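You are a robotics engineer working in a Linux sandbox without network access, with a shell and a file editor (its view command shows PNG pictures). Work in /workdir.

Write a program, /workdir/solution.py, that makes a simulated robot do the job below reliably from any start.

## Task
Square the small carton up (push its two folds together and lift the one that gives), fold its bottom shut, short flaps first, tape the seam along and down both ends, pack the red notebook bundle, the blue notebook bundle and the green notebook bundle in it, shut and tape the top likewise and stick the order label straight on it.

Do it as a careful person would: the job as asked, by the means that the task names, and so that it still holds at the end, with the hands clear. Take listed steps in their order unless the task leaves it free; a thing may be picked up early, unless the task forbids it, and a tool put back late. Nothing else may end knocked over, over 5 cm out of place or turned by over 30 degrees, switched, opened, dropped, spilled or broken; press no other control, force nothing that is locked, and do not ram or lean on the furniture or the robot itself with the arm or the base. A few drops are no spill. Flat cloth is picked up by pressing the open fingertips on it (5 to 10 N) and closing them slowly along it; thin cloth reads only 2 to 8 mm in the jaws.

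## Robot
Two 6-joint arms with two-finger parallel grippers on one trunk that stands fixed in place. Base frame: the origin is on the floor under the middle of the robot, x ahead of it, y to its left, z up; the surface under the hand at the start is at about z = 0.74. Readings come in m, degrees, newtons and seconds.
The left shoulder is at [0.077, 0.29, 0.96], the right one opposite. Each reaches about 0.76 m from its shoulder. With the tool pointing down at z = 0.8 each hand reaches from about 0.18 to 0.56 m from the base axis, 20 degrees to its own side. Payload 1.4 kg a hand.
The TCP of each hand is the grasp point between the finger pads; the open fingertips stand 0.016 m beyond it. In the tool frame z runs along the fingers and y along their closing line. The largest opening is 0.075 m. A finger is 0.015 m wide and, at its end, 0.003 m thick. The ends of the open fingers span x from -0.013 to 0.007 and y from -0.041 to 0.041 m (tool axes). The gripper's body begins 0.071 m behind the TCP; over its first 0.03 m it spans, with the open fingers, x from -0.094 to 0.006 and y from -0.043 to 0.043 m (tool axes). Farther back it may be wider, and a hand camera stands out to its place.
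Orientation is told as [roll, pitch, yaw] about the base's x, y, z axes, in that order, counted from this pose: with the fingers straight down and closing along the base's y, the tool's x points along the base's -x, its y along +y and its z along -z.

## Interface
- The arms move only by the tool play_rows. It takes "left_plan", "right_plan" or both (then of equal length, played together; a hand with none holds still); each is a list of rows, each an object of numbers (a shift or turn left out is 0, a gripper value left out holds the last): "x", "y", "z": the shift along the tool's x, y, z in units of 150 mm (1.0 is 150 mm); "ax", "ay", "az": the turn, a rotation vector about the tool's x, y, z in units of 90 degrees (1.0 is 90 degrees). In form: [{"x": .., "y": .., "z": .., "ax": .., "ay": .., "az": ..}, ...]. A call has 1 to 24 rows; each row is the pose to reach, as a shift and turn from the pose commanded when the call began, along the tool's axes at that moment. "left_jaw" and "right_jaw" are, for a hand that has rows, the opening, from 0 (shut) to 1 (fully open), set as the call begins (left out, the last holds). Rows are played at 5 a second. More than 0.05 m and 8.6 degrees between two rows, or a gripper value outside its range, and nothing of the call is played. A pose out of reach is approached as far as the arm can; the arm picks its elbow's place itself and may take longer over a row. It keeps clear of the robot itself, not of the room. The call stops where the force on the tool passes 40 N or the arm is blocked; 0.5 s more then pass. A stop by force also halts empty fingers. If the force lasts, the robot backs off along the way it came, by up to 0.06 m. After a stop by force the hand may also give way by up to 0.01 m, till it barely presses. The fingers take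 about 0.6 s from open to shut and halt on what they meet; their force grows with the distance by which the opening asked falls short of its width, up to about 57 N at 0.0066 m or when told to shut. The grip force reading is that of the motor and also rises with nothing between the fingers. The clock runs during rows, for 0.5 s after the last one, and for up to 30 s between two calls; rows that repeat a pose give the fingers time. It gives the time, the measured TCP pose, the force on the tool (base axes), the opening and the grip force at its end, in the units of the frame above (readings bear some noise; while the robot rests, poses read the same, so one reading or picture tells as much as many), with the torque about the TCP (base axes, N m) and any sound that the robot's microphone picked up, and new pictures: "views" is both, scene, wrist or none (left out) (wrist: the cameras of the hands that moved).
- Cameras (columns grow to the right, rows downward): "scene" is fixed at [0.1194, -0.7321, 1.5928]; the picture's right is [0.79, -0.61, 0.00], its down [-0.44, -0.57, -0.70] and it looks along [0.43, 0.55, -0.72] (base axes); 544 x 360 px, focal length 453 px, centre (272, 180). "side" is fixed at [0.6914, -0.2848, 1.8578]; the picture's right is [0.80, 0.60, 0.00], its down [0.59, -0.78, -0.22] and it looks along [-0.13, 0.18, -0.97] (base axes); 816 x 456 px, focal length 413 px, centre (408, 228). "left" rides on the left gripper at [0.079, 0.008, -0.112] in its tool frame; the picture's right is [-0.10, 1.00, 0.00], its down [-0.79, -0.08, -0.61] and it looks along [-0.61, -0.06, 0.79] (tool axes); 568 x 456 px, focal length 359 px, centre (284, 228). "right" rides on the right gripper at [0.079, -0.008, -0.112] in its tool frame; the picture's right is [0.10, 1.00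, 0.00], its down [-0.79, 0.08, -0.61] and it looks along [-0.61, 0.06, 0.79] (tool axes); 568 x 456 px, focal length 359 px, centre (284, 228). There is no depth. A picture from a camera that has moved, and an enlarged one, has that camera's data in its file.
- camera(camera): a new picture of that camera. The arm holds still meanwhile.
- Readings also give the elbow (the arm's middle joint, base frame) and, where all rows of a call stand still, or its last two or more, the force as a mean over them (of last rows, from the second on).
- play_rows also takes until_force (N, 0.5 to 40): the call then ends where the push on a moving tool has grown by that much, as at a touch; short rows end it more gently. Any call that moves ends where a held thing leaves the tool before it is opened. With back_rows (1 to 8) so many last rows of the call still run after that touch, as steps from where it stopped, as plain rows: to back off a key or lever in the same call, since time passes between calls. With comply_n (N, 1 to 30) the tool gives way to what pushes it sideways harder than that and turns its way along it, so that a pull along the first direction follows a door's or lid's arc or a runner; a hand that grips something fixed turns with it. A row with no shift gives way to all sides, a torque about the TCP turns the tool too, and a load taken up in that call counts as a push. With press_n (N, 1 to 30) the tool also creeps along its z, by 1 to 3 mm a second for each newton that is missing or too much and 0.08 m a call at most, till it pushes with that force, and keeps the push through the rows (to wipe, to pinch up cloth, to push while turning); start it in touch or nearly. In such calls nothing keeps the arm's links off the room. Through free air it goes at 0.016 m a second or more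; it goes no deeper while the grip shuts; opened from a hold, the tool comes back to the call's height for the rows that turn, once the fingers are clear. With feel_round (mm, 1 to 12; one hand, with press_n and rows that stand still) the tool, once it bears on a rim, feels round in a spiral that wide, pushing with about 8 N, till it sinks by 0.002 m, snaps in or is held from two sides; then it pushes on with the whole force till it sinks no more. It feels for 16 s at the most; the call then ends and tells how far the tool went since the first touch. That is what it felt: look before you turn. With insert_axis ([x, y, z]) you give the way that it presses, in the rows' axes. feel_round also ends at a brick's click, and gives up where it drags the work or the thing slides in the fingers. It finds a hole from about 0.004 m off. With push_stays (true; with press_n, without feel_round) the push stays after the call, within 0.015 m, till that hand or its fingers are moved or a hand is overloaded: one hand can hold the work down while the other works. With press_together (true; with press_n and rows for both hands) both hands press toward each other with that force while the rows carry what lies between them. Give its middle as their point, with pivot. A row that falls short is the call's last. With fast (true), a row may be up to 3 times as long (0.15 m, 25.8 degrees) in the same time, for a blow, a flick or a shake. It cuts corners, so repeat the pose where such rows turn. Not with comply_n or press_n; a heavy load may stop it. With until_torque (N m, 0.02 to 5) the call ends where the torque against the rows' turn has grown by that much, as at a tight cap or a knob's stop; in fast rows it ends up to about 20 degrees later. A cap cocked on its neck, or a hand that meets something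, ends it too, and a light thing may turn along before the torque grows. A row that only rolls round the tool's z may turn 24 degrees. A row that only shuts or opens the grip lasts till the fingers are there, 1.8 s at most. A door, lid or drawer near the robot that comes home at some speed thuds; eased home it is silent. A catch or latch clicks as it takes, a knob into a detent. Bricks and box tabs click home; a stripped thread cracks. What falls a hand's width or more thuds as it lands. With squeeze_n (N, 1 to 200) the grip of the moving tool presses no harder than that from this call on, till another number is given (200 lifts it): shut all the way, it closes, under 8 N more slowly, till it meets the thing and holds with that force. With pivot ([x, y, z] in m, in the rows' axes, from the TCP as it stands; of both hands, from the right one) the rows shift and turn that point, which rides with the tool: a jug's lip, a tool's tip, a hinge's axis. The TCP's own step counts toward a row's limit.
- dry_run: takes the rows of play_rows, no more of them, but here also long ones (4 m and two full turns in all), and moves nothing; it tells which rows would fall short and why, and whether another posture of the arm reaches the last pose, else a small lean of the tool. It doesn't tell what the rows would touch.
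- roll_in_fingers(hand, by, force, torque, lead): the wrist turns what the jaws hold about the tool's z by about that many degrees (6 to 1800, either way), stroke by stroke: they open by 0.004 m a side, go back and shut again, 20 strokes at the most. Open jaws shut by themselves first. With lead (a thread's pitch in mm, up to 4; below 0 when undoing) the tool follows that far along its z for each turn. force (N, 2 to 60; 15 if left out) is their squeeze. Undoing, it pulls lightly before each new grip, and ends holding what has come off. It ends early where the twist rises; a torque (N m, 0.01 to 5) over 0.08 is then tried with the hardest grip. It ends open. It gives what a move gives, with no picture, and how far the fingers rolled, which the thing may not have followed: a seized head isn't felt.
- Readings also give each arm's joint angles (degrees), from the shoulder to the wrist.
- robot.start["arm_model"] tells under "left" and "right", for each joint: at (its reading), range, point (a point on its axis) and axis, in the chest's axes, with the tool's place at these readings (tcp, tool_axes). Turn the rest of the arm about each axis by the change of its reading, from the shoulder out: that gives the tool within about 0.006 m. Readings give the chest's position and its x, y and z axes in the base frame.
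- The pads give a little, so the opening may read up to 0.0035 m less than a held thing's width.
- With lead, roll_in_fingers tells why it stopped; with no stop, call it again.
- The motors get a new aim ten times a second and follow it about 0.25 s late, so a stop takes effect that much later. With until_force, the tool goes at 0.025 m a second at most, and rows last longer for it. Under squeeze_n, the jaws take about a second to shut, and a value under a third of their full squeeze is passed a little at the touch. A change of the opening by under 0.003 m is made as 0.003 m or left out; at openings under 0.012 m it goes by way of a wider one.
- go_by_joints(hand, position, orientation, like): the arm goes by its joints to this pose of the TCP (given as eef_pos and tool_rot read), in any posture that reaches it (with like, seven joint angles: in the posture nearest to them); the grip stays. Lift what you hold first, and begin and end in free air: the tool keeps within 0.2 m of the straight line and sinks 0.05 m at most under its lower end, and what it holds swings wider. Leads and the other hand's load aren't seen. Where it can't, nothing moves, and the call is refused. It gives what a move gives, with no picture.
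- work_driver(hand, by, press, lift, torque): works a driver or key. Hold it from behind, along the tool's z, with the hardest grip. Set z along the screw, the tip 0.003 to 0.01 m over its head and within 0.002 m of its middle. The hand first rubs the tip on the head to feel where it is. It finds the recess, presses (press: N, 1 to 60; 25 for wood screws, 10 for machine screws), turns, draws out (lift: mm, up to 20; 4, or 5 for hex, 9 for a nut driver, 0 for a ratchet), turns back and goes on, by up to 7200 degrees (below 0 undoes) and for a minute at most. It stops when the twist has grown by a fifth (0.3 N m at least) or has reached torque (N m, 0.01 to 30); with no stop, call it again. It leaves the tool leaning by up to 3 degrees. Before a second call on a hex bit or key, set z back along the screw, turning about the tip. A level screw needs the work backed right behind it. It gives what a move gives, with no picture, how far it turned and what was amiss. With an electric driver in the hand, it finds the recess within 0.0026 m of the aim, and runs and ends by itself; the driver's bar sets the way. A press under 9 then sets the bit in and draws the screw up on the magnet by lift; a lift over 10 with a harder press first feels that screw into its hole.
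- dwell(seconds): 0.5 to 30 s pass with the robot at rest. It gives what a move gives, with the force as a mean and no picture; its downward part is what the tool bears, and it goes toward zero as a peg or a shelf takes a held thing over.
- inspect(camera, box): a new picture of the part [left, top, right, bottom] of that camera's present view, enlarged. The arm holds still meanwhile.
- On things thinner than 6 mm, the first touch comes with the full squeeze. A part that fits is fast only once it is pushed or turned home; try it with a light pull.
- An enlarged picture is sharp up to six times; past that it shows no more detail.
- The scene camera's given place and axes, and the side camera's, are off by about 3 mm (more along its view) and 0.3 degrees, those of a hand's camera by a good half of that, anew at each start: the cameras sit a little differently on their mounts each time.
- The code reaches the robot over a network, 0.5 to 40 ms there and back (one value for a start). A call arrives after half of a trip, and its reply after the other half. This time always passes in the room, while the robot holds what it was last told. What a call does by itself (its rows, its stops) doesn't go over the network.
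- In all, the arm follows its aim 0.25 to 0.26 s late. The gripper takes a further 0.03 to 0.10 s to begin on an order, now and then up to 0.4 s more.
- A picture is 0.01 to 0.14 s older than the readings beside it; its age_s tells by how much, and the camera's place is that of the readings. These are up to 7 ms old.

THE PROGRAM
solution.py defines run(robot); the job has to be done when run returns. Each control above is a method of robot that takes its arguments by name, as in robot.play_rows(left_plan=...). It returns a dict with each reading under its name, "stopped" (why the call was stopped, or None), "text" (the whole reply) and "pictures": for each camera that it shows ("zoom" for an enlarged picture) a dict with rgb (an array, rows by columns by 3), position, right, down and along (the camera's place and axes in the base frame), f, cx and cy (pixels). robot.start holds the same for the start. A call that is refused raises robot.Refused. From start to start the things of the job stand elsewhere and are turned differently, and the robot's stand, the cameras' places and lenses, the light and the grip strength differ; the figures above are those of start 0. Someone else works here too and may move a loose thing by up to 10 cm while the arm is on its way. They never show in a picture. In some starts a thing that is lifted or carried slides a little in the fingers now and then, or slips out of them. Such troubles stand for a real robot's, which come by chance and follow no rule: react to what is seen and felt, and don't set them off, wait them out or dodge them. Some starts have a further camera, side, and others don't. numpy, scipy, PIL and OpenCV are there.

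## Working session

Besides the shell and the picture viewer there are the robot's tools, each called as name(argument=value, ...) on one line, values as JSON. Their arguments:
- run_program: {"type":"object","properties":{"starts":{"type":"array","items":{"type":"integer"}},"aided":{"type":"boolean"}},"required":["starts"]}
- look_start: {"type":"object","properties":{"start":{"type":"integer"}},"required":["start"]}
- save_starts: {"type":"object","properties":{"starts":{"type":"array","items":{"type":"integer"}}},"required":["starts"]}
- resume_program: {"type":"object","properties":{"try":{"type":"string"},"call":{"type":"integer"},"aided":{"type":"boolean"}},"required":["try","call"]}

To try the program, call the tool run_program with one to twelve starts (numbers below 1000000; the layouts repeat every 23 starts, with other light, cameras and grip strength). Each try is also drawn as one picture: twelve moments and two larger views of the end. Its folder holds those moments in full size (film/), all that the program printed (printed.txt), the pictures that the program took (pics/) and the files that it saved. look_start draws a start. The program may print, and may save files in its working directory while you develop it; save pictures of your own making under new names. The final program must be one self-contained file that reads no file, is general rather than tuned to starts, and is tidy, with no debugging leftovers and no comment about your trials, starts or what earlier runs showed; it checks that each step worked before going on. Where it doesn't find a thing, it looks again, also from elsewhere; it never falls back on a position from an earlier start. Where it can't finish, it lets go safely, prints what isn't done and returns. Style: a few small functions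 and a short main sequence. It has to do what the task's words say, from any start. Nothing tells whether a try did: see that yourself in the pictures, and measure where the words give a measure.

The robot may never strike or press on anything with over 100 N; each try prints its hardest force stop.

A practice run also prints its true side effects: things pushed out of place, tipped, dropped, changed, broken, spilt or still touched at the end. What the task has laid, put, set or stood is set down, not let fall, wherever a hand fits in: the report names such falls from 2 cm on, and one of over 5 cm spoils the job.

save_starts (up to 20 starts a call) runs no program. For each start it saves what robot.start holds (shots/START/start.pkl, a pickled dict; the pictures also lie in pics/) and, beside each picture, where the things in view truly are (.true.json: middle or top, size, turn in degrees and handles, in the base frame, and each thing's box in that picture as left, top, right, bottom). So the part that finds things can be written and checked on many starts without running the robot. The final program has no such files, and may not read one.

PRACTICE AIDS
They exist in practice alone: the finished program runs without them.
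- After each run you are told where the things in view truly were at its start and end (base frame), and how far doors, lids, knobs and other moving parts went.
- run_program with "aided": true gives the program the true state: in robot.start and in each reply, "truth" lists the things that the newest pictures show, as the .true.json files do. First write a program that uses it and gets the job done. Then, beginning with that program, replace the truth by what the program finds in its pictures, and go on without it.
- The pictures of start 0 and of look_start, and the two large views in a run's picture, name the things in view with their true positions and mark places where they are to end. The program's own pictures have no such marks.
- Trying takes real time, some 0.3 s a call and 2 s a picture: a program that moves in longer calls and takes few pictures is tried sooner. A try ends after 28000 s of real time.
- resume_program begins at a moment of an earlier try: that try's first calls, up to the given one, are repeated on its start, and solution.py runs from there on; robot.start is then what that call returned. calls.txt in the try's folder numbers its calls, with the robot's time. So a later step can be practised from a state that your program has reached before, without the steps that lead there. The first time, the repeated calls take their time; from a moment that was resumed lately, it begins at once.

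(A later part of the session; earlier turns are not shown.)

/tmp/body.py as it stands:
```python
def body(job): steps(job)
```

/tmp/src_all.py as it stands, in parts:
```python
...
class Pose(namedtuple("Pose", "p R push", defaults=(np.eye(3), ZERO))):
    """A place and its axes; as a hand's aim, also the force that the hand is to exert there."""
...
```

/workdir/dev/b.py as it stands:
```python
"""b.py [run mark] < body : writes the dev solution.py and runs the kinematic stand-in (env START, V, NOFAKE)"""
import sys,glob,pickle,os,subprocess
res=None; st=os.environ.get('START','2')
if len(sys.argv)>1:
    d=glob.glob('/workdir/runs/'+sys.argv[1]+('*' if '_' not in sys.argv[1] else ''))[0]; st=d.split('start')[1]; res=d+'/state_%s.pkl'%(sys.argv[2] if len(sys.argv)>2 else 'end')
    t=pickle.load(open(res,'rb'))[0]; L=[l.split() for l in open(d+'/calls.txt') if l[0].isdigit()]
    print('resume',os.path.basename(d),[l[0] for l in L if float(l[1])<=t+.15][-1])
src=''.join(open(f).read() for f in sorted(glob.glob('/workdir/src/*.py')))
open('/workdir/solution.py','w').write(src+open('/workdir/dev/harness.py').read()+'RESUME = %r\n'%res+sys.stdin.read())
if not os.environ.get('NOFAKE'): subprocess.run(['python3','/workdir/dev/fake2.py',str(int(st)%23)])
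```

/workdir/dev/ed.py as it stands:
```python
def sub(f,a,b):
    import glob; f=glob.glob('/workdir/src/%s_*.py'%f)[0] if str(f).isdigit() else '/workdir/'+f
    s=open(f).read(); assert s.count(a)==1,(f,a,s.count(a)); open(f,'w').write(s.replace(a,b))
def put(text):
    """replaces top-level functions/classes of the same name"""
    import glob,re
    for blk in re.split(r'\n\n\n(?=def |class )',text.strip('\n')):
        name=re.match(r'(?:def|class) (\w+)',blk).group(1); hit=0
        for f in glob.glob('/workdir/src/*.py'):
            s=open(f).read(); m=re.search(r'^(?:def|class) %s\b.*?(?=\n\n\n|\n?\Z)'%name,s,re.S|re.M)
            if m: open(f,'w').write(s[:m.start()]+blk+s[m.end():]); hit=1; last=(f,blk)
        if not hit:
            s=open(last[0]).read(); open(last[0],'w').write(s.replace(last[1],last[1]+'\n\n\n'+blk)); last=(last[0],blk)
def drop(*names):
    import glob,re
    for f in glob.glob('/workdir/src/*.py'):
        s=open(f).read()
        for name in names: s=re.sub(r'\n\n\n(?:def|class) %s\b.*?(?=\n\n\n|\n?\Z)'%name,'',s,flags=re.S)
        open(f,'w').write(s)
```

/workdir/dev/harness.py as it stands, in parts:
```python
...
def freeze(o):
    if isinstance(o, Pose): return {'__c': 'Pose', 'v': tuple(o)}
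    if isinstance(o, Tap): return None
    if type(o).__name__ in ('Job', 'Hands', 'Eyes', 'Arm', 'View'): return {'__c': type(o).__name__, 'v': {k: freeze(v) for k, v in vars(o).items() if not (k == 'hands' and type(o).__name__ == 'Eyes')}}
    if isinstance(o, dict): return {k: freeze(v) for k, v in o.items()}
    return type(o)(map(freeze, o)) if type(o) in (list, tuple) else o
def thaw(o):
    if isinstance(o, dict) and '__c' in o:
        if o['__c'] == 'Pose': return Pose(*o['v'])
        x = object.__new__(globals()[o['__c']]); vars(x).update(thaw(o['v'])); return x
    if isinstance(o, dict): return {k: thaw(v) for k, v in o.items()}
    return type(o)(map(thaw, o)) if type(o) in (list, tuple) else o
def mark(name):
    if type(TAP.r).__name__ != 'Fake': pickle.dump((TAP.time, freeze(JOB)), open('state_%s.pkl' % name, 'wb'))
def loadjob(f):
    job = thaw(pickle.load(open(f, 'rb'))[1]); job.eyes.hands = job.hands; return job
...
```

run_program(starts=[100,101,102,103], aided=true)

```text
start 100: the program crashed; ended at 190 s after 132 calls; force stops 0; side effects: none; picture: runs/073_start100/film.png
truly, at the start (base frame, m): small carton middle [0.432, -0.101, 0.742], turned -98.0 degrees; notebook bundle middle [0.52, 0.082, 0.786], turned 98.0 degrees; small carton inside top [0.383, -0.094, 0.823], turned -98.0 degrees; notebook bundle middle [0.449, 0.367, 0.786], turned 124.0 degrees; notebook bundle middle [0.48, 0.21, 0.786], turned -33.0 degrees; order label middle [0.661, 0.195, 0.815], turned -80.0 degrees; small carton left bottom flap middle [0.344, -0.059, 0.748], turned to 0.0 degrees (shut 90.0, open 0.0); small carton front bottom flap middle [0.337, -0.088, 0.742], turned to 0.0 degrees (shut 90.0, open 0.0); small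 carton left wall middle [0.436, -0.071, 0.748], turned to 2.0 degrees (shut 90.0, open 0.0); small carton back bottom flap middle [0.315, -0.247, 0.751], turned to 0.0 degrees (shut 90.0, open 0.0); small carton right bottom flap middle [0.315, -0.277, 0.745], turned to -0.0 degrees (shut 90.0, open 0.0); small carton back wall middle [0.41, -0.26, 0.751], turned to 178.0 degrees (shut 90.0, open 0.0); small carton left top flap middle [0.528, -0.084, 0.748], turned to 0.0 degrees (shut 90.0, open 0.0); small carton right wall middle [0.406, -0.29, 0.745], turned to 2.0 degrees (shut 90.0, open 0.0); small carton front top flap middle [0.527, -0.114, 0.742], turned to 0.0 degrees (shut 90.0, open 0.0); small carton back top flap middle [0.506, -0.273, 0.751], turned to 0.0 degrees (shut 90.0, open 0.0)
truly, at the end (base frame, m): small carton middle [0.434, -0.255, 0.742], turned -92.0 degrees; notebook bundle middle [0.341, 0.218, 0.786], turned 6.0 degrees; small carton inside top [0.385, -0.254, 0.823], turned -92.0 degrees; notebook bundle middle [0.449, 0.367, 0.786], turned 124.0 degrees; notebook bundle middle [0.48, 0.21, 0.786], turned -33.0 degrees; order label middle [0.661, 0.195, 0.815], turned -80.0 degrees; small carton back bottom flap middle [0.338, -0.269, 0.905], turned to -0.0 degrees (shut 90.0, open 0.0); small carton right bottom flap middle [0.339, -0.373, 0.823], turned to -0.0 degrees (shut 90.0, open 0.0); small carton back wall middle [0.434, -0.271, 0.905], turned to 95.8 degrees (shut 90.0, open 0.0); small carton left bottom flap middle [0.345, -0.149, 0.823], turned to 0.0 degrees (shut 90.0, open 0.0); small carton right wall middle [0.431, -0.375, 0.823], turned to 84.2 degrees (shut 90.0, open 0.0); small carton left wall middle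 [0.437, -0.152, 0.823], turned to 84.2 degrees (shut 90.0, open 0.0); small carton back top flap middle [0.53, -0.274, 0.905], turned to 0.0 degrees (shut 90.0, open 0.0); small carton right top flap middle [0.524, -0.378, 0.823], turned to -0.0 degrees (shut 90.0, open 0.0); small carton left top flap middle [0.53, -0.154, 0.823], turned to 0.0 degrees (shut 90.0, open 0.0); red tape gun middle [0.354, -0.645, 0.769], turned 18.0 degrees
truly, parts that move: small carton left bottom flap turns from 90 (shut) to 0 (open) degrees: 0 at the start, 0 to 0 on the way, 0 at the end; small carton front bottom flap turns from 90 (shut) to 0 (open) degrees: 0 at the start, 0 to 0 on the way, 0 at the end; small carton left wall turns from 90 (shut) to 0 (open) degrees: 2 at the start, 2 to 135 on the way, 84.2 at the end; small carton back bottom flap turns from 90 (shut) to 0 (open) degrees: 0 at the start, 0 to 0 on the way, -0 at the end; small carton right bottom flap turns from 90 (shut) to 0 (open) degrees: -0 at the start, -0 to -0 on the way, -0 at the end; small carton back wall turns from 90 (shut) to 0 (open) degrees: 178 at the start, 45 to 178 on the way, 95.8 at the end; small carton left top flap turns from 90 (shut) to 0 (open) degrees: 0 at the start, 0 to 0 on the way, 0 at the end; small carton right wall turns from 90 (shut) to 0 (open) degrees: 2 at the start, 2 to 135 on the way, 84.2 at the end
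FAILED PicklingError("Can't pickle <class '<run_path>.Stance'>: import of module '<run_path>' failed") ['steps', 'mark'] 1511
Traceback (most recent call last):
  File "solution.py", line 1494, in run
    mark('end'); sys.stdout = out
    ~~~~^^^^^^^
  File "solution.py", line 1511, in mark
    if type(TAP.r).__name__ != 'Fake': pickle.dump((TAP.time, freeze(JOB)), open('state_%s.pkl' % name, 'wb'))
                                       ~~~~~~~~~~~^^^^^^^^^^^^^^^^^^^^^^^^^^^^^^^^^^^^^^^^^^^^^^^^^^^^^^^^^^^^
_pickle.PicklingError: Can't pickle <class '<run_path>.Stance'>: import of module '<run_path>' failed

start 101: the program crashed; ended at 244 s after 170 calls; force stops 0; side effects: none; picture: runs/073_start101/film.png
truly, at the start (base frame, m): small carton middle [0.466, -0.25, 0.742], turned -96.0 degrees; notebook bundle middle [0.414, -0.061, 0.786], turned 62.0 degrees; small carton inside top [0.416, -0.245, 0.823], turned -96.0 degrees; notebook bundle middle [0.405, 0.032, 0.786], turned -90.0 degrees; notebook bundle middle [0.529, 0.142, 0.786], turned 141.0 degrees; order label middle [0.619, -0.046, 0.815], turned -78.0 degrees; small carton left bottom flap middle [0.377, -0.211, 0.748], turned to 0.0 degrees (shut 90.0, open 0.0); small carton front bottom flap middle [0.37, -0.241, 0.742], turned to 0.0 degrees (shut 90.0, open 0.0); small carton left wall middle [0.469, -0.22, 0.748], turned to 2.0 degrees (shut 90.0, open 0.0); small carton back bottom flap middle [0.354, -0.4, 0.751], turned to 0.0 degrees (shut 90.0, open 0.0); small carton back wall middle [0.45, -0.409, 0.751], turned to 178.0 degrees (shut 90.0, open 0.0); small carton left top flap middle [0.561, -0.229, 0.748], turned to 0.0 degrees (shut 90.0, open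 0.0); small carton front top flap middle [0.562, -0.259, 0.742], turned to 0.0 degrees (shut 90.0, open 0.0); small carton back top flap middle [0.546, -0.418, 0.751], turned to 0.0 degrees (shut 90.0, open 0.0); label feeder middle [0.644, -0.041, 0.777], turned -78.0 degrees
truly, at the end (base frame, m): small carton middle [0.429, -0.259, 0.742], turned -93.0 degrees; notebook bundle middle [0.533, 0.212, 0.786], turned 5.0 degrees; small carton inside top [0.379, -0.257, 0.823], turned -93.0 degrees; notebook bundle middle [0.297, 0.184, 0.786], turned -175.0 degrees; notebook bundle middle [0.419, 0.199, 0.786], turned 90.0 degrees; order label middle [0.619, -0.046, 0.815], turned -78.0 degrees; small carton back bottom flap middle [0.333, -0.26, 0.905], turned to 0.0 degrees (shut 90.0, open 0.0); small carton right bottom flap middle [0.332, -0.369, 0.823], turned to -0.0 degrees (shut 90.0, open 0.0); small carton left bottom flap middle [0.342, -0.146, 0.824], turned to 0.0 degrees (shut 90.0, open 0.0); small carton back wall middle [0.429, -0.264, 0.905], turned to 91.8 degrees (shut 90.0, open 0.0); small carton right wall middle [0.424, -0.373, 0.824], turned to 88.2 degrees (shut 90.0, open 0.0); small carton left wall middle [0.434, -0.15, 0.824], turned to 88.2 degrees (shut 90.0, open 0.0); small carton back top flap middle [0.525, -0.268, 0.905], turned to 0.0 degrees (shut 90.0, open 0.0); small carton right top flap middle [0.516, -0.378, 0.823], turned to 0.0 degrees (shut 90.0, open 0.0); small carton left top flap middle [0.526, -0.154, 0.824], turned to 0.0 degrees (shut 90.0, open 0.0); red tape gun middle [0.361, -0.656, 0.769], turned 17.0 degrees
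truly, parts that move: small carton left bottom flap turns from 90 (shut) to 0 (open) degrees: 0 at the start, 0 to 0 on the way, 0 at the end; small carton front bottom flap turns from 90 (shut) to 0 (open) degrees: 0 at the start, 0 to 0.1 on the way, 0.1 at the end; small carton left wall turns from 90 (shut) to 0 (open) degrees: 2 at the start, 2 to 135 on the way, 88.2 at the end; small carton back bottom flap turns from 90 (shut) to 0 (open) degrees: 0 at the start, 0 to 0 on the way, 0 at the end; small carton back wall turns from 90 (shut) to 0 (open) degrees: 178 at the start, 45 to 178 on the way, 91.8 at the end; small carton left top flap turns from 90 (shut) to 0 (open) degrees: 0 at the start, 0 to 0 on the way, 0 at the end; small carton front top flap turns from 90 (shut) to 0 (open) degrees: 0 at the start, 0 to 0.5 on the way, 0.5 at the end; small carton back top flap turns from 90 (shut) to 0 (open) degrees: 0 at the start, 0 to 0 on the way, 0 at the end
FAILED PicklingError("Can't pickle <class '<run_path>.Stance'>: import of module '<run_path>' failed") ['steps', 'mark'] 1511
Traceback (most recent call last):
  File "solution.py", line 1494, in run
    mark('end'); sys.stdout = out
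    ~~~~^^^^^^^
  File "solution.py", line 1511, in mark
    if type(TAP.r).__name__ != 'Fake': pickle.dump((TAP.time, freeze(JOB)), open('state_%s.pkl' % name, 'wb'))
                                       ~~~~~~~~~~~^^^^^^^^^^^^^^^^^^^^^^^^^^^^^^^^^^^^^^^^^^^^^^^^^^^^^^^^^^^^
_pickle.PicklingError: Can't pickle <class '<run_path>.Stance'>: import of module '<run_path>' failed

start 102: the program crashed; ended at 194 s after 138 calls; force stops 0; side effects: none; picture: runs/073_start102/film.png
truly, at the start (base frame, m): small carton middle [0.405, -0.08, 0.742], turned -93.0 degrees; notebook bundle middle [0.444, 0.116, 0.786], turned -144.0 degrees; small carton inside top [0.355, -0.078, 0.823], turned -93.0 degrees; notebook bundle middle [0.373, 0.278, 0.786], turned 148.0 degrees; notebook bundle middle [0.512, 0.34, 0.786], turned 164.0 degrees; order label middle [0.628, 0.189, 0.815], turned -105.0 degrees; small carton left bottom flap middle [0.314, -0.045, 0.748], turned to 0.0 degrees (shut 90.0, open 0.0); small carton front bottom flap middle [0.309, -0.075, 0.742], turned to 0.0 degrees (shut 90.0, open 0.0); small carton left wall middle [0.406, -0.05, 0.748], turned to 2.0 degrees (shut 90.0, open 0.0); small carton back bottom flap middle [0.301, -0.235, 0.751], turned to 0.0 degrees (shut 90.0, open 0.0); small carton left top flap middle [0.499, -0.054, 0.748], turned to 0.0 degrees (shut 90.0, open 0.0); small carton back wall middle [0.397, -0.24, 0.751], turned to 178.0 degrees (shut 90.0, open 0.0); small carton front top flap middle [0.501, -0.084, 0.742], turned to 0.0 degrees (shut 90.0, open 0.0); small carton back top flap middle [0.494, -0.244, 0.751], turned to 0.0 degrees (shut 90.0, open 0.0); label feeder middle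 [0.653, 0.182, 0.777], turned -105.0 degrees
truly, at the end (base frame, m): small carton middle [0.426, -0.259, 0.742], turned -93.0 degrees; notebook bundle middle [0.45, 0.158, 0.786], turned -90.0 degrees; small carton inside top [0.377, -0.257, 0.823], turned -93.0 degrees; notebook bundle middle [0.373, 0.278, 0.786], turned 148.0 degrees; notebook bundle middle [0.512, 0.34, 0.786], turned 164.0 degrees; order label middle [0.628, 0.189, 0.815], turned -105.0 degrees; small carton back bottom flap middle [0.329, -0.262, 0.905], turned to 0.0 degrees (shut 90.0, open 0.0); small carton right bottom flap middle [0.328, -0.37, 0.823], turned to 0.2 degrees (shut 90.0, open 0.0); small carton back wall middle [0.426, -0.268, 0.905], turned to 93.0 degrees (shut 90.0, open 0.0); small carton left bottom flap middle [0.34, -0.147, 0.824], turned to -0.0 degrees (shut 90.0, open 0.0); small carton right wall middle [0.42, -0.375, 0.824], turned to 87.0 degrees (shut 90.0, open 0.0); small carton left wall middle [0.432, -0.152, 0.824], turned to 87.0 degrees (shut 90.0, open 0.0); small carton back top flap middle [0.522, -0.273, 0.905], turned to 0.0 degrees (shut 90.0, open 0.0); small carton right top flap middle [0.512, -0.38, 0.823], turned to 0.1 degrees (shut 90.0, open 0.0); small carton left top flap middle [0.524, -0.157, 0.824], turned to -0.0 degrees (shut 90.0, open 0.0); red tape gun middle [0.36, -0.643, 0.769], turned 17.0 degrees
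truly, parts that move: small carton left bottom flap turns from 90 (shut) to 0 (open) degrees: 0 at the start, 0 to 0 on the way, -0 at the end; small carton front bottom flap turns from 90 (shut) to 0 (open) degrees: 0 at the start, 0 to 0.1 on the way, 0.1 at the end; small carton left wall turns from 90 (shut) to 0 (open) degrees: 2 at the start, 2 to 135 on the way, 87 at the end; small carton back bottom flap turns from 90 (shut) to 0 (open) degrees: 0 at the start, 0 to 0 on the way, 0 at the end; small carton left top flap turns from 90 (shut) to 0 (open) degrees: 0 at the start, 0 to 0 on the way, -0 at the end; small carton back wall turns from 90 (shut) to 0 (open) degrees: 178 at the start, 45 to 178 on the way, 93 at the end; small carton front top flap turns from 90 (shut) to 0 (open) degrees: 0 at the start, 0 to 0.9 on the way, 0.8 at the end; small carton back top flap turns from 90 (shut) to 0 (open) degrees: 0 at the start, 0 to 0 on the way, 0 at the end
FAILED PicklingError("Can't pickle <class '<run_path>.Stance'>: import of module '<run_path>' failed") ['steps', 'mark'] 1511
Traceback (most recent call last):
  File "solution.py", line 1494, in run
    mark('end'); sys.stdout = out
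    ~~~~^^^^^^^
  File "solution.py", line 1511, in mark
    if type(TAP.r).__name__ != 'Fake': pickle.dump((TAP.time, freeze(JOB)), open('state_%s.pkl' % name, 'wb'))
                                       ~~~~~~~~~~~^^^^^^^^^^^^^^^^^^^^^^^^^^^^^^^^^^^^^^^^^^^^^^^^^^^^^^^^^^^^
_pickle.PicklingError: Can't pickle <class '<run_path>.Stance'>: import of module '<run_path>' failed

start 103: the program crashed; ended at 220 s after 146 calls; force stops 0; side effects: none; picture: runs/073_start103/film.png
truly, at the start (base frame, m): small carton middle [0.381, -0.064, 0.742], turned -76.0 degrees; notebook bundle middle [0.402, 0.173, 0.786], turned 180.0 degrees; small carton inside top [0.333, -0.076, 0.823], turned -76.0 degrees; notebook bundle middle [0.354, 0.381, 0.786], turned -167.0 degrees; notebook bundle middle [0.509, 0.359, 0.786], turned -87.0 degrees; order label middle [0.538, 0.211, 0.815], turned -115.0 degrees; small carton left bottom flap middle [0.284, -0.058, 0.748], turned to 0.0 degrees (shut 90.0, open 0.0); small carton front bottom flap middle [0.287, -0.088, 0.742], turned to 0.0 degrees (shut 90.0, open 0.0); small carton left wall middle [0.373, -0.035, 0.748], turned to 2.0 degrees (shut 90.0, open 0.0); small carton left top flap middle [0.463, -0.012, 0.748], turned to 0.0 degrees (shut 90.0, open 0.0); small carton front top flap middle [0.474, -0.041, 0.742], turned to 0.0 degrees (shut 90.0, open 0.0); small carton back bottom flap middle [0.326, -0.243, 0.751], turned to 0.0 degrees (shut 90.0, open 0.0); label feeder middle [0.562, 0.2, 0.777], turned -115.0 degrees; small carton back wall middle [0.42, -0.219, 0.751], turned to 178.0 degrees (shut 90.0, open 0.0); small carton back top flap middle [0.513, -0.196, 0.751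], turned to 0.0 degrees (shut 90.0, open 0.0)
truly, at the end (base frame, m): small carton middle [0.427, -0.254, 0.742], turned -89.0 degrees; notebook bundle middle [0.321, 0.192, 0.786], turned -90.0 degrees; small carton inside top [0.378, -0.255, 0.823], turned -89.0 degrees; notebook bundle middle [0.354, 0.381, 0.786], turned -167.0 degrees; notebook bundle middle [0.509, 0.359, 0.786], turned -87.0 degrees; order label middle [0.538, 0.211, 0.815], turned -115.0 degrees; small carton back bottom flap middle [0.331, -0.26, 0.905], turned to 0.0 degrees (shut 90.0, open 0.0); small carton right bottom flap middle [0.336, -0.369, 0.823], turned to -0.0 degrees (shut 90.0, open 0.0); small carton left bottom flap middle [0.334, -0.146, 0.824], turned to 0.0 degrees (shut 90.0, open 0.0); small carton back wall middle [0.427, -0.259, 0.905], turned to 91.7 degrees (shut 90.0, open 0.0); small carton left wall middle [0.426, -0.145, 0.824], turned to 88.3 degrees (shut 90.0, open 0.0); small carton right wall middle [0.428, -0.368, 0.824], turned to 88.3 degrees (shut 90.0, open 0.0); small carton left top flap middle [0.519, -0.144, 0.824], turned to 0.0 degrees (shut 90.0, open 0.0); small carton back top flap middle [0.524, -0.258, 0.905], turned to 0.0 degrees (shut 90.0, open 0.0); small carton right top flap middle [0.521, -0.368, 0.823], turned to -0.0 degrees (shut 90.0, open 0.0); red tape gun middle [0.348, -0.647, 0.769], turned 17.0 degrees
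truly, parts that move: small carton left bottom flap turns from 90 (shut) to 0 (open) degrees: 0 at the start, 0 to 0 on the way, 0 at the end; small carton front bottom flap turns from 90 (shut) to 0 (open) degrees: 0 at the start, 0 to 0 on the way, 0 at the end; small carton left wall turns from 90 (shut) to 0 (open) degrees: 2 at the start, 2 to 135 on the way, 88.3 at the end; small carton left top flap turns from 90 (shut) to 0 (open) degrees: 0 at the start, 0 to 0 on the way, 0 at the end; small carton front top flap turns from 90 (shut) to 0 (open) degrees: 0 at the start, 0 to 0.2 on the way, 0.2 at the end; small carton back bottom flap turns from 90 (shut) to 0 (open) degrees: 0 at the start, 0 to 0 on the way, 0 at the end; small carton back wall turns from 90 (shut) to 0 (open) degrees: 178 at the start, 45 to 178 on the way, 91.7 at the end; small carton back top flap turns from 90 (shut) to 0 (open) degrees: 0 at the start, 0 to 0 on the way, 0 at the end
FAILED PicklingError("Can't pickle <class '<run_path>.Stance'>: import of module '<run_path>' failed") ['steps', 'mark'] 1511
Traceback (most recent call last):
  File "solution.py", line 1494, in run
    mark('end'); sys.stdout = out
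    ~~~~^^^^^^^
  File "solution.py", line 1511, in mark
    if type(TAP.r).__name__ != 'Fake': pickle.dump((TAP.time, freeze(JOB)), open('state_%s.pkl' % name, 'wb'))
                                       ~~~~~~~~~~~^^^^^^^^^^^^^^^^^^^^^^^^^^^^^^^^^^^^^^^^^^^^^^^^^^^^^^^^^^^^
_pickle.PicklingError: Can't pickle <class '<run_path>.Stance'>: import of module '<run_path>' failed
```

```bash
cd /workdir && python3 - <<'E'
import sys; sys.path.insert(0,'dev')
from ed import *
sub('dev/harness.py',"    if isinstance(o, Pose): return {'__c': 'Pose', 'v': tuple(o)}\n    if isinstance(o, Tap): return None","    if isinstance(o, (Pose, Stance)): return {'__c': type(o).__name__, 'v': tuple(o)}\n    if isinstance(o, (Tap, View)): return None")
sub('dev/harness.py',"if o['__c'] == 'Pose': return Pose(*o['v'])","if o['__c'] in ('Pose', 'Stance'): return globals()[o['__c']](*o['v'])")
sub('dev/harness.py',"def mark(name):\n","def mark(name):\n    thaw(pickle.loads(pickle.dumps(freeze(JOB))))\n")
E
START=5 python3 dev/b.py < /tmp/body.py | head -1; cut -c1-150 runs/073_start101/log.txt
```

```text
fake 5 t=791
== 0 survey 0
  fit_flat 0s [  0.444  -0.326 -10.5  ] 0.9199257779046531
  calibrate 57s [ 0.455 -0.329 -5.609] 0.7983644845248441
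  seek 79s tape gun (0.625 -0.697 -7.3)
== 1 make_room 79
  seek 82s green bundle (0.528 0.147 -129.2)
  seek 106s blue bundle (0.405 0.037 -0.6)
  seek 129s red bundle (0.412 -0.055 152.1)
== 2 square_up 152
  fit_flat 159s [ 0.453 -0.329 -6.   ] 0.949476594665733
slide 0.3907 [0, 0]  [ 0.46  -0.324  0.746] None l [ 0.448 -0.125  0.747] e[-1. -4.  0.] F[10. -1. -0.] r [ 0.415 -0.514  0.741] e[ 1. 14. -0.] F[-4. 
slid 0.3904  [ 0.399 -0.222  0.748] None l [ 0.355 -0.024  0.747] e[ -4. -10.   1.] F[ 6. -3. -3.] r [ 0.372 -0.414  0.744] e[5. 9. 2.] F[-3. -0.  1.]
  seek 177s tape gun (0.626 -0.695 -6.0)
  fit_flat 201s [ 0.397 -0.22   0.   ] 0.9525274193717993
8 -0.001327  [ 0.397 -0.219  0.761] None l [ 0.371 -0.02   0.745] e[-5. -7.  1.] F[-1.  8. -0.] r [ 0.391 -0.412  0.772] e[ 1.  8. -6.] F[-0. -8. -1.]
12 -0.004465 lw=12 [ 0.396 -0.218  0.761] None l [ 0.37  -0.022  0.746] e[-7. -9.  2.] F[ 0. 13. -1.] r [ 0.391 -0.41   0.773] e[ 2. 10. -6.] F[  3. -
16 -0.004982 lw=14 [ 0.394 -0.217  0.764] None l [ 0.363 -0.022  0.745] e[-14.  -9.   1.] F[ 2. 16. -3.] r [ 0.394 -0.409  0.777] e[ 4. 10. -7.] F[  2
12 -0.01744 lw=34 [ 0.393 -0.207  0.789] None l [ 0.361 -0.022  0.745] e[-16.  -9.   1.] F[ 1. 10. -3.] r [ 0.394 -0.388  0.827] e[ 5. 15.  3.] F[  4.
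135 lw=135 [ 0.436 -0.23   0.862] None l [ 0.401 -0.153  0.828] e[-14.  -0. -14.] F[-2.  6.  0.] r [ 0.418 -0.306  0.899] e[ 3.  4. -1.] F[ 4. -8.  2.
85 lw=88 [ 0.429 -0.262  0.824] None l [ 0.414 -0.133  0.748] e[-1. -3.  4.] F[-1. -0. -0.] r [ 0.414 -0.373  0.913] e[-1.  1.  2.] F[-2.  3. -1.]
  fit_carton 243s [ 0.427 -0.261 -2.875 -1.75 ] 0.95
  find_carton 243s (0.427 -0.261 -2.9) skew -1.8 True true [ 0.429 -0.262  0.824] [-3.0] lw=88
== 3 stand_upside_down 243
FAILED PicklingError("Can't pickle <class '<run_path>.Stance'>: import of module '<run_path>' failed") ['steps', 'mark'] 1511
```

run_program(starts=[104,105,106,107], aided=true)

```text
start 104: the program ran to its end; ended at 396 s after 254 calls; force stops 0; side effects: order carton back bottom is still touched; order carton front bottom is still touched; picture: runs/074_start104/film.png
truly, at the start (base frame, m): notebook bundle middle [0.382, 0.005, 0.786], turned -102.0 degrees; small carton inside top [0.487, -0.179, 0.823], turned -89.0 degrees; notebook bundle middle [0.506, 0.082, 0.786], turned -162.0 degrees; notebook bundle middle [0.45, 0.294, 0.786], turned -147.0 degrees; order label middle [0.637, 0.086, 0.815], turned -83.0 degrees; small carton left bottom flap middle [0.443, -0.15, 0.748], turned to 0.0 degrees (shut 90.0, open 0.0); small carton front bottom flap middle [0.44, -0.18, 0.742], turned to 0.0 degrees (shut 90.0, open 0.0); small carton left wall middle [0.536, -0.148, 0.748], turned to 2.0 degrees (shut 90.0, open 0.0); small carton back bottom flap middle [0.442, -0.34, 0.751], turned to 0.0 degrees (shut 90.0, open 0.0); small carton back wall middle [0.539, -0.338, 0.751], turned to 178.0 degrees (shut 90.0, open 0.0); small carton left top flap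 middle [0.628, -0.147, 0.748], turned to 0.0 degrees (shut 90.0, open 0.0); small carton front top flap middle [0.633, -0.177, 0.742], turned to 0.0 degrees (shut 90.0, open 0.0); label feeder middle [0.662, 0.089, 0.777], turned -83.0 degrees
truly, at the end (base frame, m): small carton middle [0.371, -0.16, 0.876], turned -45.0 degrees; notebook bundle middle [0.472, 0.17, 0.786], turned -90.0 degrees; small carton inside top [0.429, -0.102, 0.926], turned -45.0 degrees; notebook bundle middle [0.339, 0.218, 0.786], turned -174.0 degrees; notebook bundle middle [0.45, 0.294, 0.786], turned -147.0 degrees; order label middle [0.637, 0.086, 0.815], turned -83.0 degrees; small carton left bottom flap middle [0.38, -0.055, 0.928], turned to 90.0 degrees (shut 90.0, open 0.0); small carton front bottom flap middle [0.4, -0.131, 0.932], turned to 90.3 degrees (shut 90.0, open 0.0); small carton back bottom flap middle [0.463, -0.078, 0.932], turned to 89.9 degrees (shut 90.0, open 0.0); small carton right bottom flap middle [0.483, -0.154, 0.928], turned to 90.0 degrees (shut 90.0, open 0.0); small carton left wall middle [0.353, -0.025, 0.876], turned to 87.6 degrees (shut 90.0, open 0.0); small carton back wall middle [0.492, -0.049, 0.876], turned to 92.4 degrees (shut 90.0, open 0.0); small carton right wall middle [0.511, -0.184, 0.876], turned to 87.6 degrees (shut 90.0, open 0.0); small carton left top flap middle [0.353, -0.025, 0.784], turned to -0.0 degrees (shut 90.0, open 0.0); small carton front top flap middle [0.372, -0.159, 0.78], turned to 1.3 degrees (shut 90.0, open 0.0); small carton back top flap middle [0.492, -0.049, 0.78], turned to 0.6 degrees (shut 90.0, open 0.0)
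truly, parts that move: small carton left bottom flap turns from 90 (shut) to 0 (open) degrees: 0 at the start, -0.7 to 114.2 on the way, 90 at the end; small carton front bottom flap turns from 90 (shut) to 0 (open) degrees: 0 at the start, 0 to 90.3 on the way, 90.3 at the end; small carton left wall turns from 90 (shut) to 0 (open) degrees: 2 at the start, 2 to 135 on the way, 87.6 at the end; small carton back bottom flap turns from 90 (shut) to 0 (open) degrees: 0 at the start, 0 to 90.3 on the way, 89.9 at the end; small carton back wall turns from 90 (shut) to 0 (open) degrees: 178 at the start, 45 to 178 on the way, 92.4 at the end; small carton left top flap turns from 90 (shut) to 0 (open) degrees: 0 at the start, 0 to 0 on the way, -0 at the end; small carton front top flap turns from 90 (shut) to 0 (open) degrees: 0 at the start, -0.5 to 3.1 on the way, 1.3 at the end; small carton back top flap turns from 90 (shut) to 0 (open) degrees: 0 at the start, -4.1 to 2.3 on the way, 0.6 at the end
FAILED Refused('row 1 steps farther than a row can; nothing moved') ['steps', 'tape_bottom', 'tape', 'tape_first_end', 'go', 'play', 'call', 'call', '_answer'] 54

start 105: the program ran to its end; ended at 348 s after 233 calls; force stops 0; side effects: order carton back bottom is still touched; order carton right top is still touched; order carton does not stay where it was left; picture: runs/074_start105/film.png
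truly, at the start (base frame, m): notebook bundle middle [0.404, -0.04, 0.786], turned 101.0 degrees; small carton inside top [0.517, -0.233, 0.823], turned -118.0 degrees; notebook bundle middle [0.381, 0.168, 0.786], turned 29.0 degrees; notebook bundle middle [0.56, 0.165, 0.786], turned 116.0 degrees; order label middle [0.586, -0.006, 0.815], turned -63.0 degrees; small carton front bottom flap middle [0.476, -0.211, 0.742], turned to 0.0 degrees (shut 90.0, open 0.0); small carton left bottom flap middle [0.493, -0.186, 0.748], turned to 0.0 degrees (shut 90.0, open 0.0); small carton back bottom flap middle [0.401, -0.352, 0.751], turned to 0.0 degrees (shut 90.0, open 0.0); small carton right bottom flap middle [0.39, -0.381, 0.745], turned to -0.0 degrees (shut 90.0, open 0.0); small carton left wall middle [0.575, -0.229, 0.748], turned to 2.0 degrees (shut 90.0, open 0.0); small carton back wall middle [0.486, -0.397, 0.751], turned to 178.0 degrees (shut 90.0, open 0.0); small carton right wall middle [0.472, -0.424, 0.745], turned to 2.0 degrees (shut 90.0, open 0.0); label feeder middle [0.61, 0.005, 0.777], turned -63.0 degrees
truly, at the end (base frame, m): small carton middle [0.229, -0.124, 1.0], turned -145.0 degrees; notebook bundle middle [0.374, 0.143, 0.786], turned 90.0 degrees; small carton inside top [0.301, -0.183, 1.024], turned -145.0 degrees; notebook bundle middle [0.372, 0.234, 0.786], turned 91.0 degrees; notebook bundle middle [0.56, 0.165, 0.786], turned 116.0 degrees; order label middle [0.586, -0.006, 0.815], turned -63.0 degrees; small carton front bottom flap middle [0.298, -0.103, 1.064], turned to 7.4 degrees (shut 90.0, open 0.0); small carton back bottom flap middle [0.365, -0.234, 1.046], turned to 15.5 degrees (shut 90.0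, open 0.0); small carton right bottom flap middle [0.267, -0.209, 1.082], turned to 80.6 degrees (shut 90.0, open 0.0); small carton back wall middle [0.304, -0.269, 0.981], turned to 90.3 degrees (shut 90.0, open 0.0); small carton right wall middle [0.205, -0.241, 1.073], turned to 89.7 degrees (shut 90.0, open 0.0); small carton left bottom flap middle [0.348, -0.152, 0.978], turned to 78.7 degrees (shut 90.0, open 0.0); small carton back top flap middle [0.237, -0.294, 0.917], turned to 0.5 degrees (shut 90.0, open 0.0); small carton right top flap middle [0.136, -0.269, 1.019], turned to -13.9 degrees (shut 90.0, open 0.0); small carton left wall middle [0.329, -0.153, 0.908], turned to 89.6 degrees (shut 90.0, open 0.0); small carton front top flap middle [0.163, -0.151, 0.936], turned to 0.5 degrees (shut 90.0, open 0.0)
truly, parts that move: small carton front bottom flap turns from 90 (shut) to 0 (open) degrees: 0 at the start, 0 to 10.2 on the way, 7.4 at the end; small carton left bottom flap turns from 90 (shut) to 0 (open) degrees: 0 at the start, 0 to 114.1 on the way, 78.7 at the end; small carton back bottom flap turns from 90 (shut) to 0 (open) degrees: 0 at the start, 0 to 60.9 on the way, 15.5 at the end; small carton right bottom flap turns from 90 (shut) to 0 (open) degrees: -0 at the start, -0.1 to 114.9 on the way, 80.6 at the end; small carton left wall turns from 90 (shut) to 0 (open) degrees: 2 at the start, 2 to 135 on the way, 89.6 at the end; small carton back wall turns from 90 (shut) to 0 (open) degrees: 178 at the start, 45 to 178 on the way, 90.3 at the end; small carton right wall turns from 90 (shut) to 0 (open) degrees: 2 at the start, 2 to 135 on the way, 89.7 at the end; small carton back top flap turns from 90 (shut) to 0 (open)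 degrees: 0 at the start, -4 to 6.9 on the way, 0.5 at the end
FAILED Failed('the carton does not stand as it should') ['steps', 'shut_flaps', 'expect_carton'] 921

start 106: the program ran to its end; ended at 231 s after 162 calls; force stops 0; side effects: none; picture: runs/074_start106/film.png
truly, at the start (base frame, m): small carton middle [0.506, -0.133, 0.742], turned -69.0 degrees; notebook bundle middle [0.481, 0.057, 0.786], turned -80.0 degrees; small carton inside top [0.46, -0.15, 0.823], turned -69.0 degrees; notebook bundle middle [0.51, 0.154, 0.786], turned -96.0 degrees; notebook bundle middle [0.504, 0.302, 0.786], turned 67.0 degrees; order label middle [0.777, 0.134, 0.815], turned -112.0 degrees; small carton left bottom flap middle [0.409, -0.137, 0.748], turned to 0.0 degrees (shut 90.0, open 0.0); small carton front bottom flap middle [0.416, -0.167, 0.742], turned to 0.0 degrees (shut 90.0, open 0.0); small carton left wall middle [0.495, -0.104, 0.748], turned to 2.0 degrees (shut 90.0, open 0.0); small carton back bottom flap middle [0.473, -0.316, 0.751], turned to 0.0 degrees (shut 90.0, open 0.0); small carton left top flap middle [0.582, -0.072, 0.748], turned to 0.0 degrees (shut 90.0, open 0.0); small carton front top flap middle [0.596, -0.098, 0.742], turned to 0.0 degrees (shut 90.0, open 0.0); small carton back wall middle [0.563, -0.282, 0.751], turned to 178.0 degrees (shut 90.0, open 0.0)
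truly, at the end (base frame, m): small carton middle [0.345, -0.119, 0.871], turned -87.0 degrees; notebook bundle middle [0.435, 0.231, 0.786], turned -90.0 degrees; small carton inside top [0.425, -0.114, 0.924], turned -87.0 degrees; notebook bundle middle [0.51, 0.154, 0.786], turned -96.0 degrees; notebook bundle middle [0.504, 0.302, 0.786], turned 67.0 degrees; order label middle [0.777, 0.134, 0.815], turned -112.0 degrees; small carton left bottom flap middle [0.417, -0.01, 0.966], turned to 0.0 degrees (shut 90.0, open 0.0); small carton right bottom flap middle [0.43, -0.233, 0.967], turned to -0.0 degrees (shut 90.0, open 0.0); small carton front bottom flap middle [0.342, -0.119, 0.968], turned to 0.1 degrees (shut 90.0, open 0.0); small carton left wall middle [0.42, -0.01, 0.874], turned to 84.7 degrees (shut 90.0, open 0.0); small carton right wall middle [0.433, -0.233, 0.874], turned to 84.7 degrees (shut 90.0, open 0.0); small carton back bottom flap middle [0.505, -0.124, 0.973], turned to 0.0 degrees (shut 90.0, open 0.0); small carton back wall middle [0.508, -0.124, 0.877], turned to 95.3 degrees (shut 90.0, open 0.0); small carton left top flap middle [0.423, -0.01, 0.781], turned to 0.5 degrees (shut 90.0, open 0.0); small carton right top flap middle [0.436, -0.233, 0.782], turned to -0.1 degrees (shut 90.0, open 0.0); small carton front top flap middle [0.349, -0.119, 0.775], turned to 1.3 degrees (shut 90.0, open 0.0)
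truly, parts that move: small carton left bottom flap turns from 90 (shut) to 0 (open) degrees: 0 at the start, 0 to 0 on the way, 0 at the end; small carton front bottom flap turns from 90 (shut) to 0 (open) degrees: 0 at the start, 0 to 0.1 on the way, 0.1 at the end; small carton left wall turns from 90 (shut) to 0 (open) degrees: 2 at the start, 2 to 135 on the way, 84.7 at the end; small carton back bottom flap turns from 90 (shut) to 0 (open) degrees: 0 at the start, 0 to 0 on the way, 0 at the end; small carton left top flap turns from 90 (shut) to 0 (open) degrees: 0 at the start, 0 to 0.5 on the way, 0.5 at the end; small carton front top flap turns from 90 (shut) to 0 (open) degrees: 0 at the start, 0 to 2.4 on the way, 1.3 at the end; small carton back wall turns from 90 (shut) to 0 (open) degrees: 178 at the start, 45 to 178 on the way, 95.3 at the end; small carton back top flap turns from 90 (shut) to 0 (open) degrees: 0 at the start, 0 to 1.5 on the way, 1.5 at the end
FAILED Failed('the carton does not stand as it should') ['steps', 'stand_upside_down', 'tip_over', 'expect_carton'] 921

start 107: the program ran to its end; ended at 340 s after 231 calls; force stops 0; side effects: order carton back bottom is still touched; order carton right top is still touched; picture: runs/074_start107/film.png
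truly, at the start (base frame, m): small carton middle [0.435, -0.195, 0.742], turned -90.0 degrees; notebook bundle middle [0.399, -0.031, 0.786], turned 77.0 degrees; small carton inside top [0.385, -0.195, 0.823], turned -90.0 degrees; notebook bundle middle [0.405, 0.082, 0.786], turned -90.0 degrees; notebook bundle middle [0.377, 0.184, 0.786], turned 104.0 degrees; order label middle [0.59, 0.05, 0.815], turned -90.0 degrees; small carton left bottom flap middle [0.343, -0.165, 0.748], turned to 0.0 degrees (shut 90.0, open 0.0); small carton front bottom flap middle [0.339, -0.195, 0.742], turned to 0.0 degrees (shut 90.0, open 0.0); small carton left wall middle [0.435, -0.165, 0.748], turned to 2.0 degrees (shut 90.0, open 0.0); small carton back bottom flap middle [0.339, -0.355, 0.751], turned to 0.0 degrees (shut 90.0, open 0.0); small carton left top flap middle [0.527, -0.165, 0.748], turned to 0.0 degrees (shut 90.0, open 0.0); small carton front top flap middle [0.531, -0.195, 0.742], turned to 0.0 degrees (shut 90.0, open 0.0); small carton back wall middle [0.435, -0.355, 0.751], turned to 178.0 degrees (shut 90.0, open 0.0); label feeder middle [0.616, 0.05, 0.777], turned -90.0 degrees
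truly, at the end (base frame, m): small carton middle [0.246, -0.122, 0.991], turned -152.0 degrees; notebook bundle middle [0.339, 0.282, 0.786], turned 89.0 degrees; small carton inside top [0.31, -0.182, 1.028], turned -152.0 degrees; notebook bundle middle [0.507, 0.255, 0.786], turned -135.0 degrees; notebook bundle middle [0.377, 0.184, 0.786], turned 104.0 degrees; order label middle [0.59, 0.05, 0.815], turned -90.0 degrees; small carton front bottom flap middle [0.303, -0.106, 1.066], turned to 12.8 degrees (shut 90.0, open 0.0); small carton back bottom flap middle [0.367, -0.234, 1.062], turned to 16.1 degrees (shut 90.0, open 0.0); small carton right bottom flap middle [0.265, -0.207, 1.08], turned to 80.1 degrees (shut 90.0, open 0.0); small carton back wall middle [0.319, -0.268, 0.987], turned to 90.1 degrees (shut 90.0, open 0.0); small carton right wall middle [0.205, -0.237, 1.058], turned to 89.9 degrees (shut 90.0, open 0.0); small carton left bottom flap middle [0.366, -0.154, 0.991], turned to 80.0 degrees (shut 90.0, open 0.0); small carton right top flap middle [0.142, -0.266, 1.0], turned to -27.9 degrees (shut 90.0, open 0.0); small carton back top flap middle [0.265, -0.293, 0.911], turned to 0.3 degrees (shut 90.0, open 0.0); small carton front top flap middle [0.192, -0.147, 0.916], turned to 0.6 degrees (shut 90.0, open 0.0); small carton left wall middle [0.361, -0.154, 0.92], turned to 89.9 degrees (shut 90.0, open 0.0)
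truly, parts that move: small carton left bottom flap turns from 90 (shut) to 0 (open) degrees: 0 at the start, 0 to 114.4 on the way, 80 at the end; small carton front bottom flap turns from 90 (shut) to 0 (open) degrees: 0 at the start, 0 to 21.5 on the way, 12.8 at the end; small carton left wall turns from 90 (shut) to 0 (open) degrees: 2 at the start, 2 to 135 on the way, 89.9 at the end; small carton back bottom flap turns from 90 (shut) to 0 (open) degrees: 0 at the start, 0 to 61.5 on the way, 16.1 at the end; small carton left top flap turns from 90 (shut) to 0 (open) degrees: 0 at the start, 0 to 0 on the way, -0 at the end; small carton front top flap turns from 90 (shut) to 0 (open) degrees: 0 at the start, -1.1 to 1.4 on the way, 0.6 at the end; small carton back wall turns from 90 (shut) to 0 (open) degrees: 178 at the start, 45 to 178 on the way, 90.1 at the end; small carton back top flap turns from 90 (shut) to 0 (open) degrees: 0 at the start, -5.5 to 3.2 on the way, 0.3 at the end
FAILED Failed('the carton does not stand as it should') ['steps', 'shut_flaps', 'expect_carton'] 921
```

```bash
cd /workdir && ls && wc -l src/*.py dev/*.py && ls runs | tail -20
```

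```text
dev
last.sh
mont.py
pics
runs
shots
solution.py
src
start0
   342 src/1_core.py
    52 src/2_shapes.py
   207 src/3_vision.py
   164 src/4_find.py
   115 src/5_stage.py
   255 src/6_carton.py
    88 src/7_shut.py
   119 src/8_tape.py
   111 src/9_pack.py
    10 dev/b.py
   228 dev/base.py
    40 dev/cal.py
    29 dev/cal2.py
    19 dev/ed.py
    42 dev/fake.py
    82 dev/fake2.py
    87 dev/harness.py
    23 dev/lib.py
    22 dev/long.py
    18 dev/long2.py
    18 dev/mk.py
    31 dev/off.py
    20 dev/reb.py
    12 dev/short.py
    26 dev/sq.py
     8 dev/stage.py
    28 dev/stubs.py
    15 dev/tapehead.py
    15 dev/turn.py
  2226 total
061_start5
062_start5
063_start5
064_start5
065_start5
066_start5
067_start5
068_start5
069_start5
070_start5
071_start5
072_start5
073_start100
073_start101
073_start102
073_start103
074_start104
074_start105
074_start106
074_start107
```

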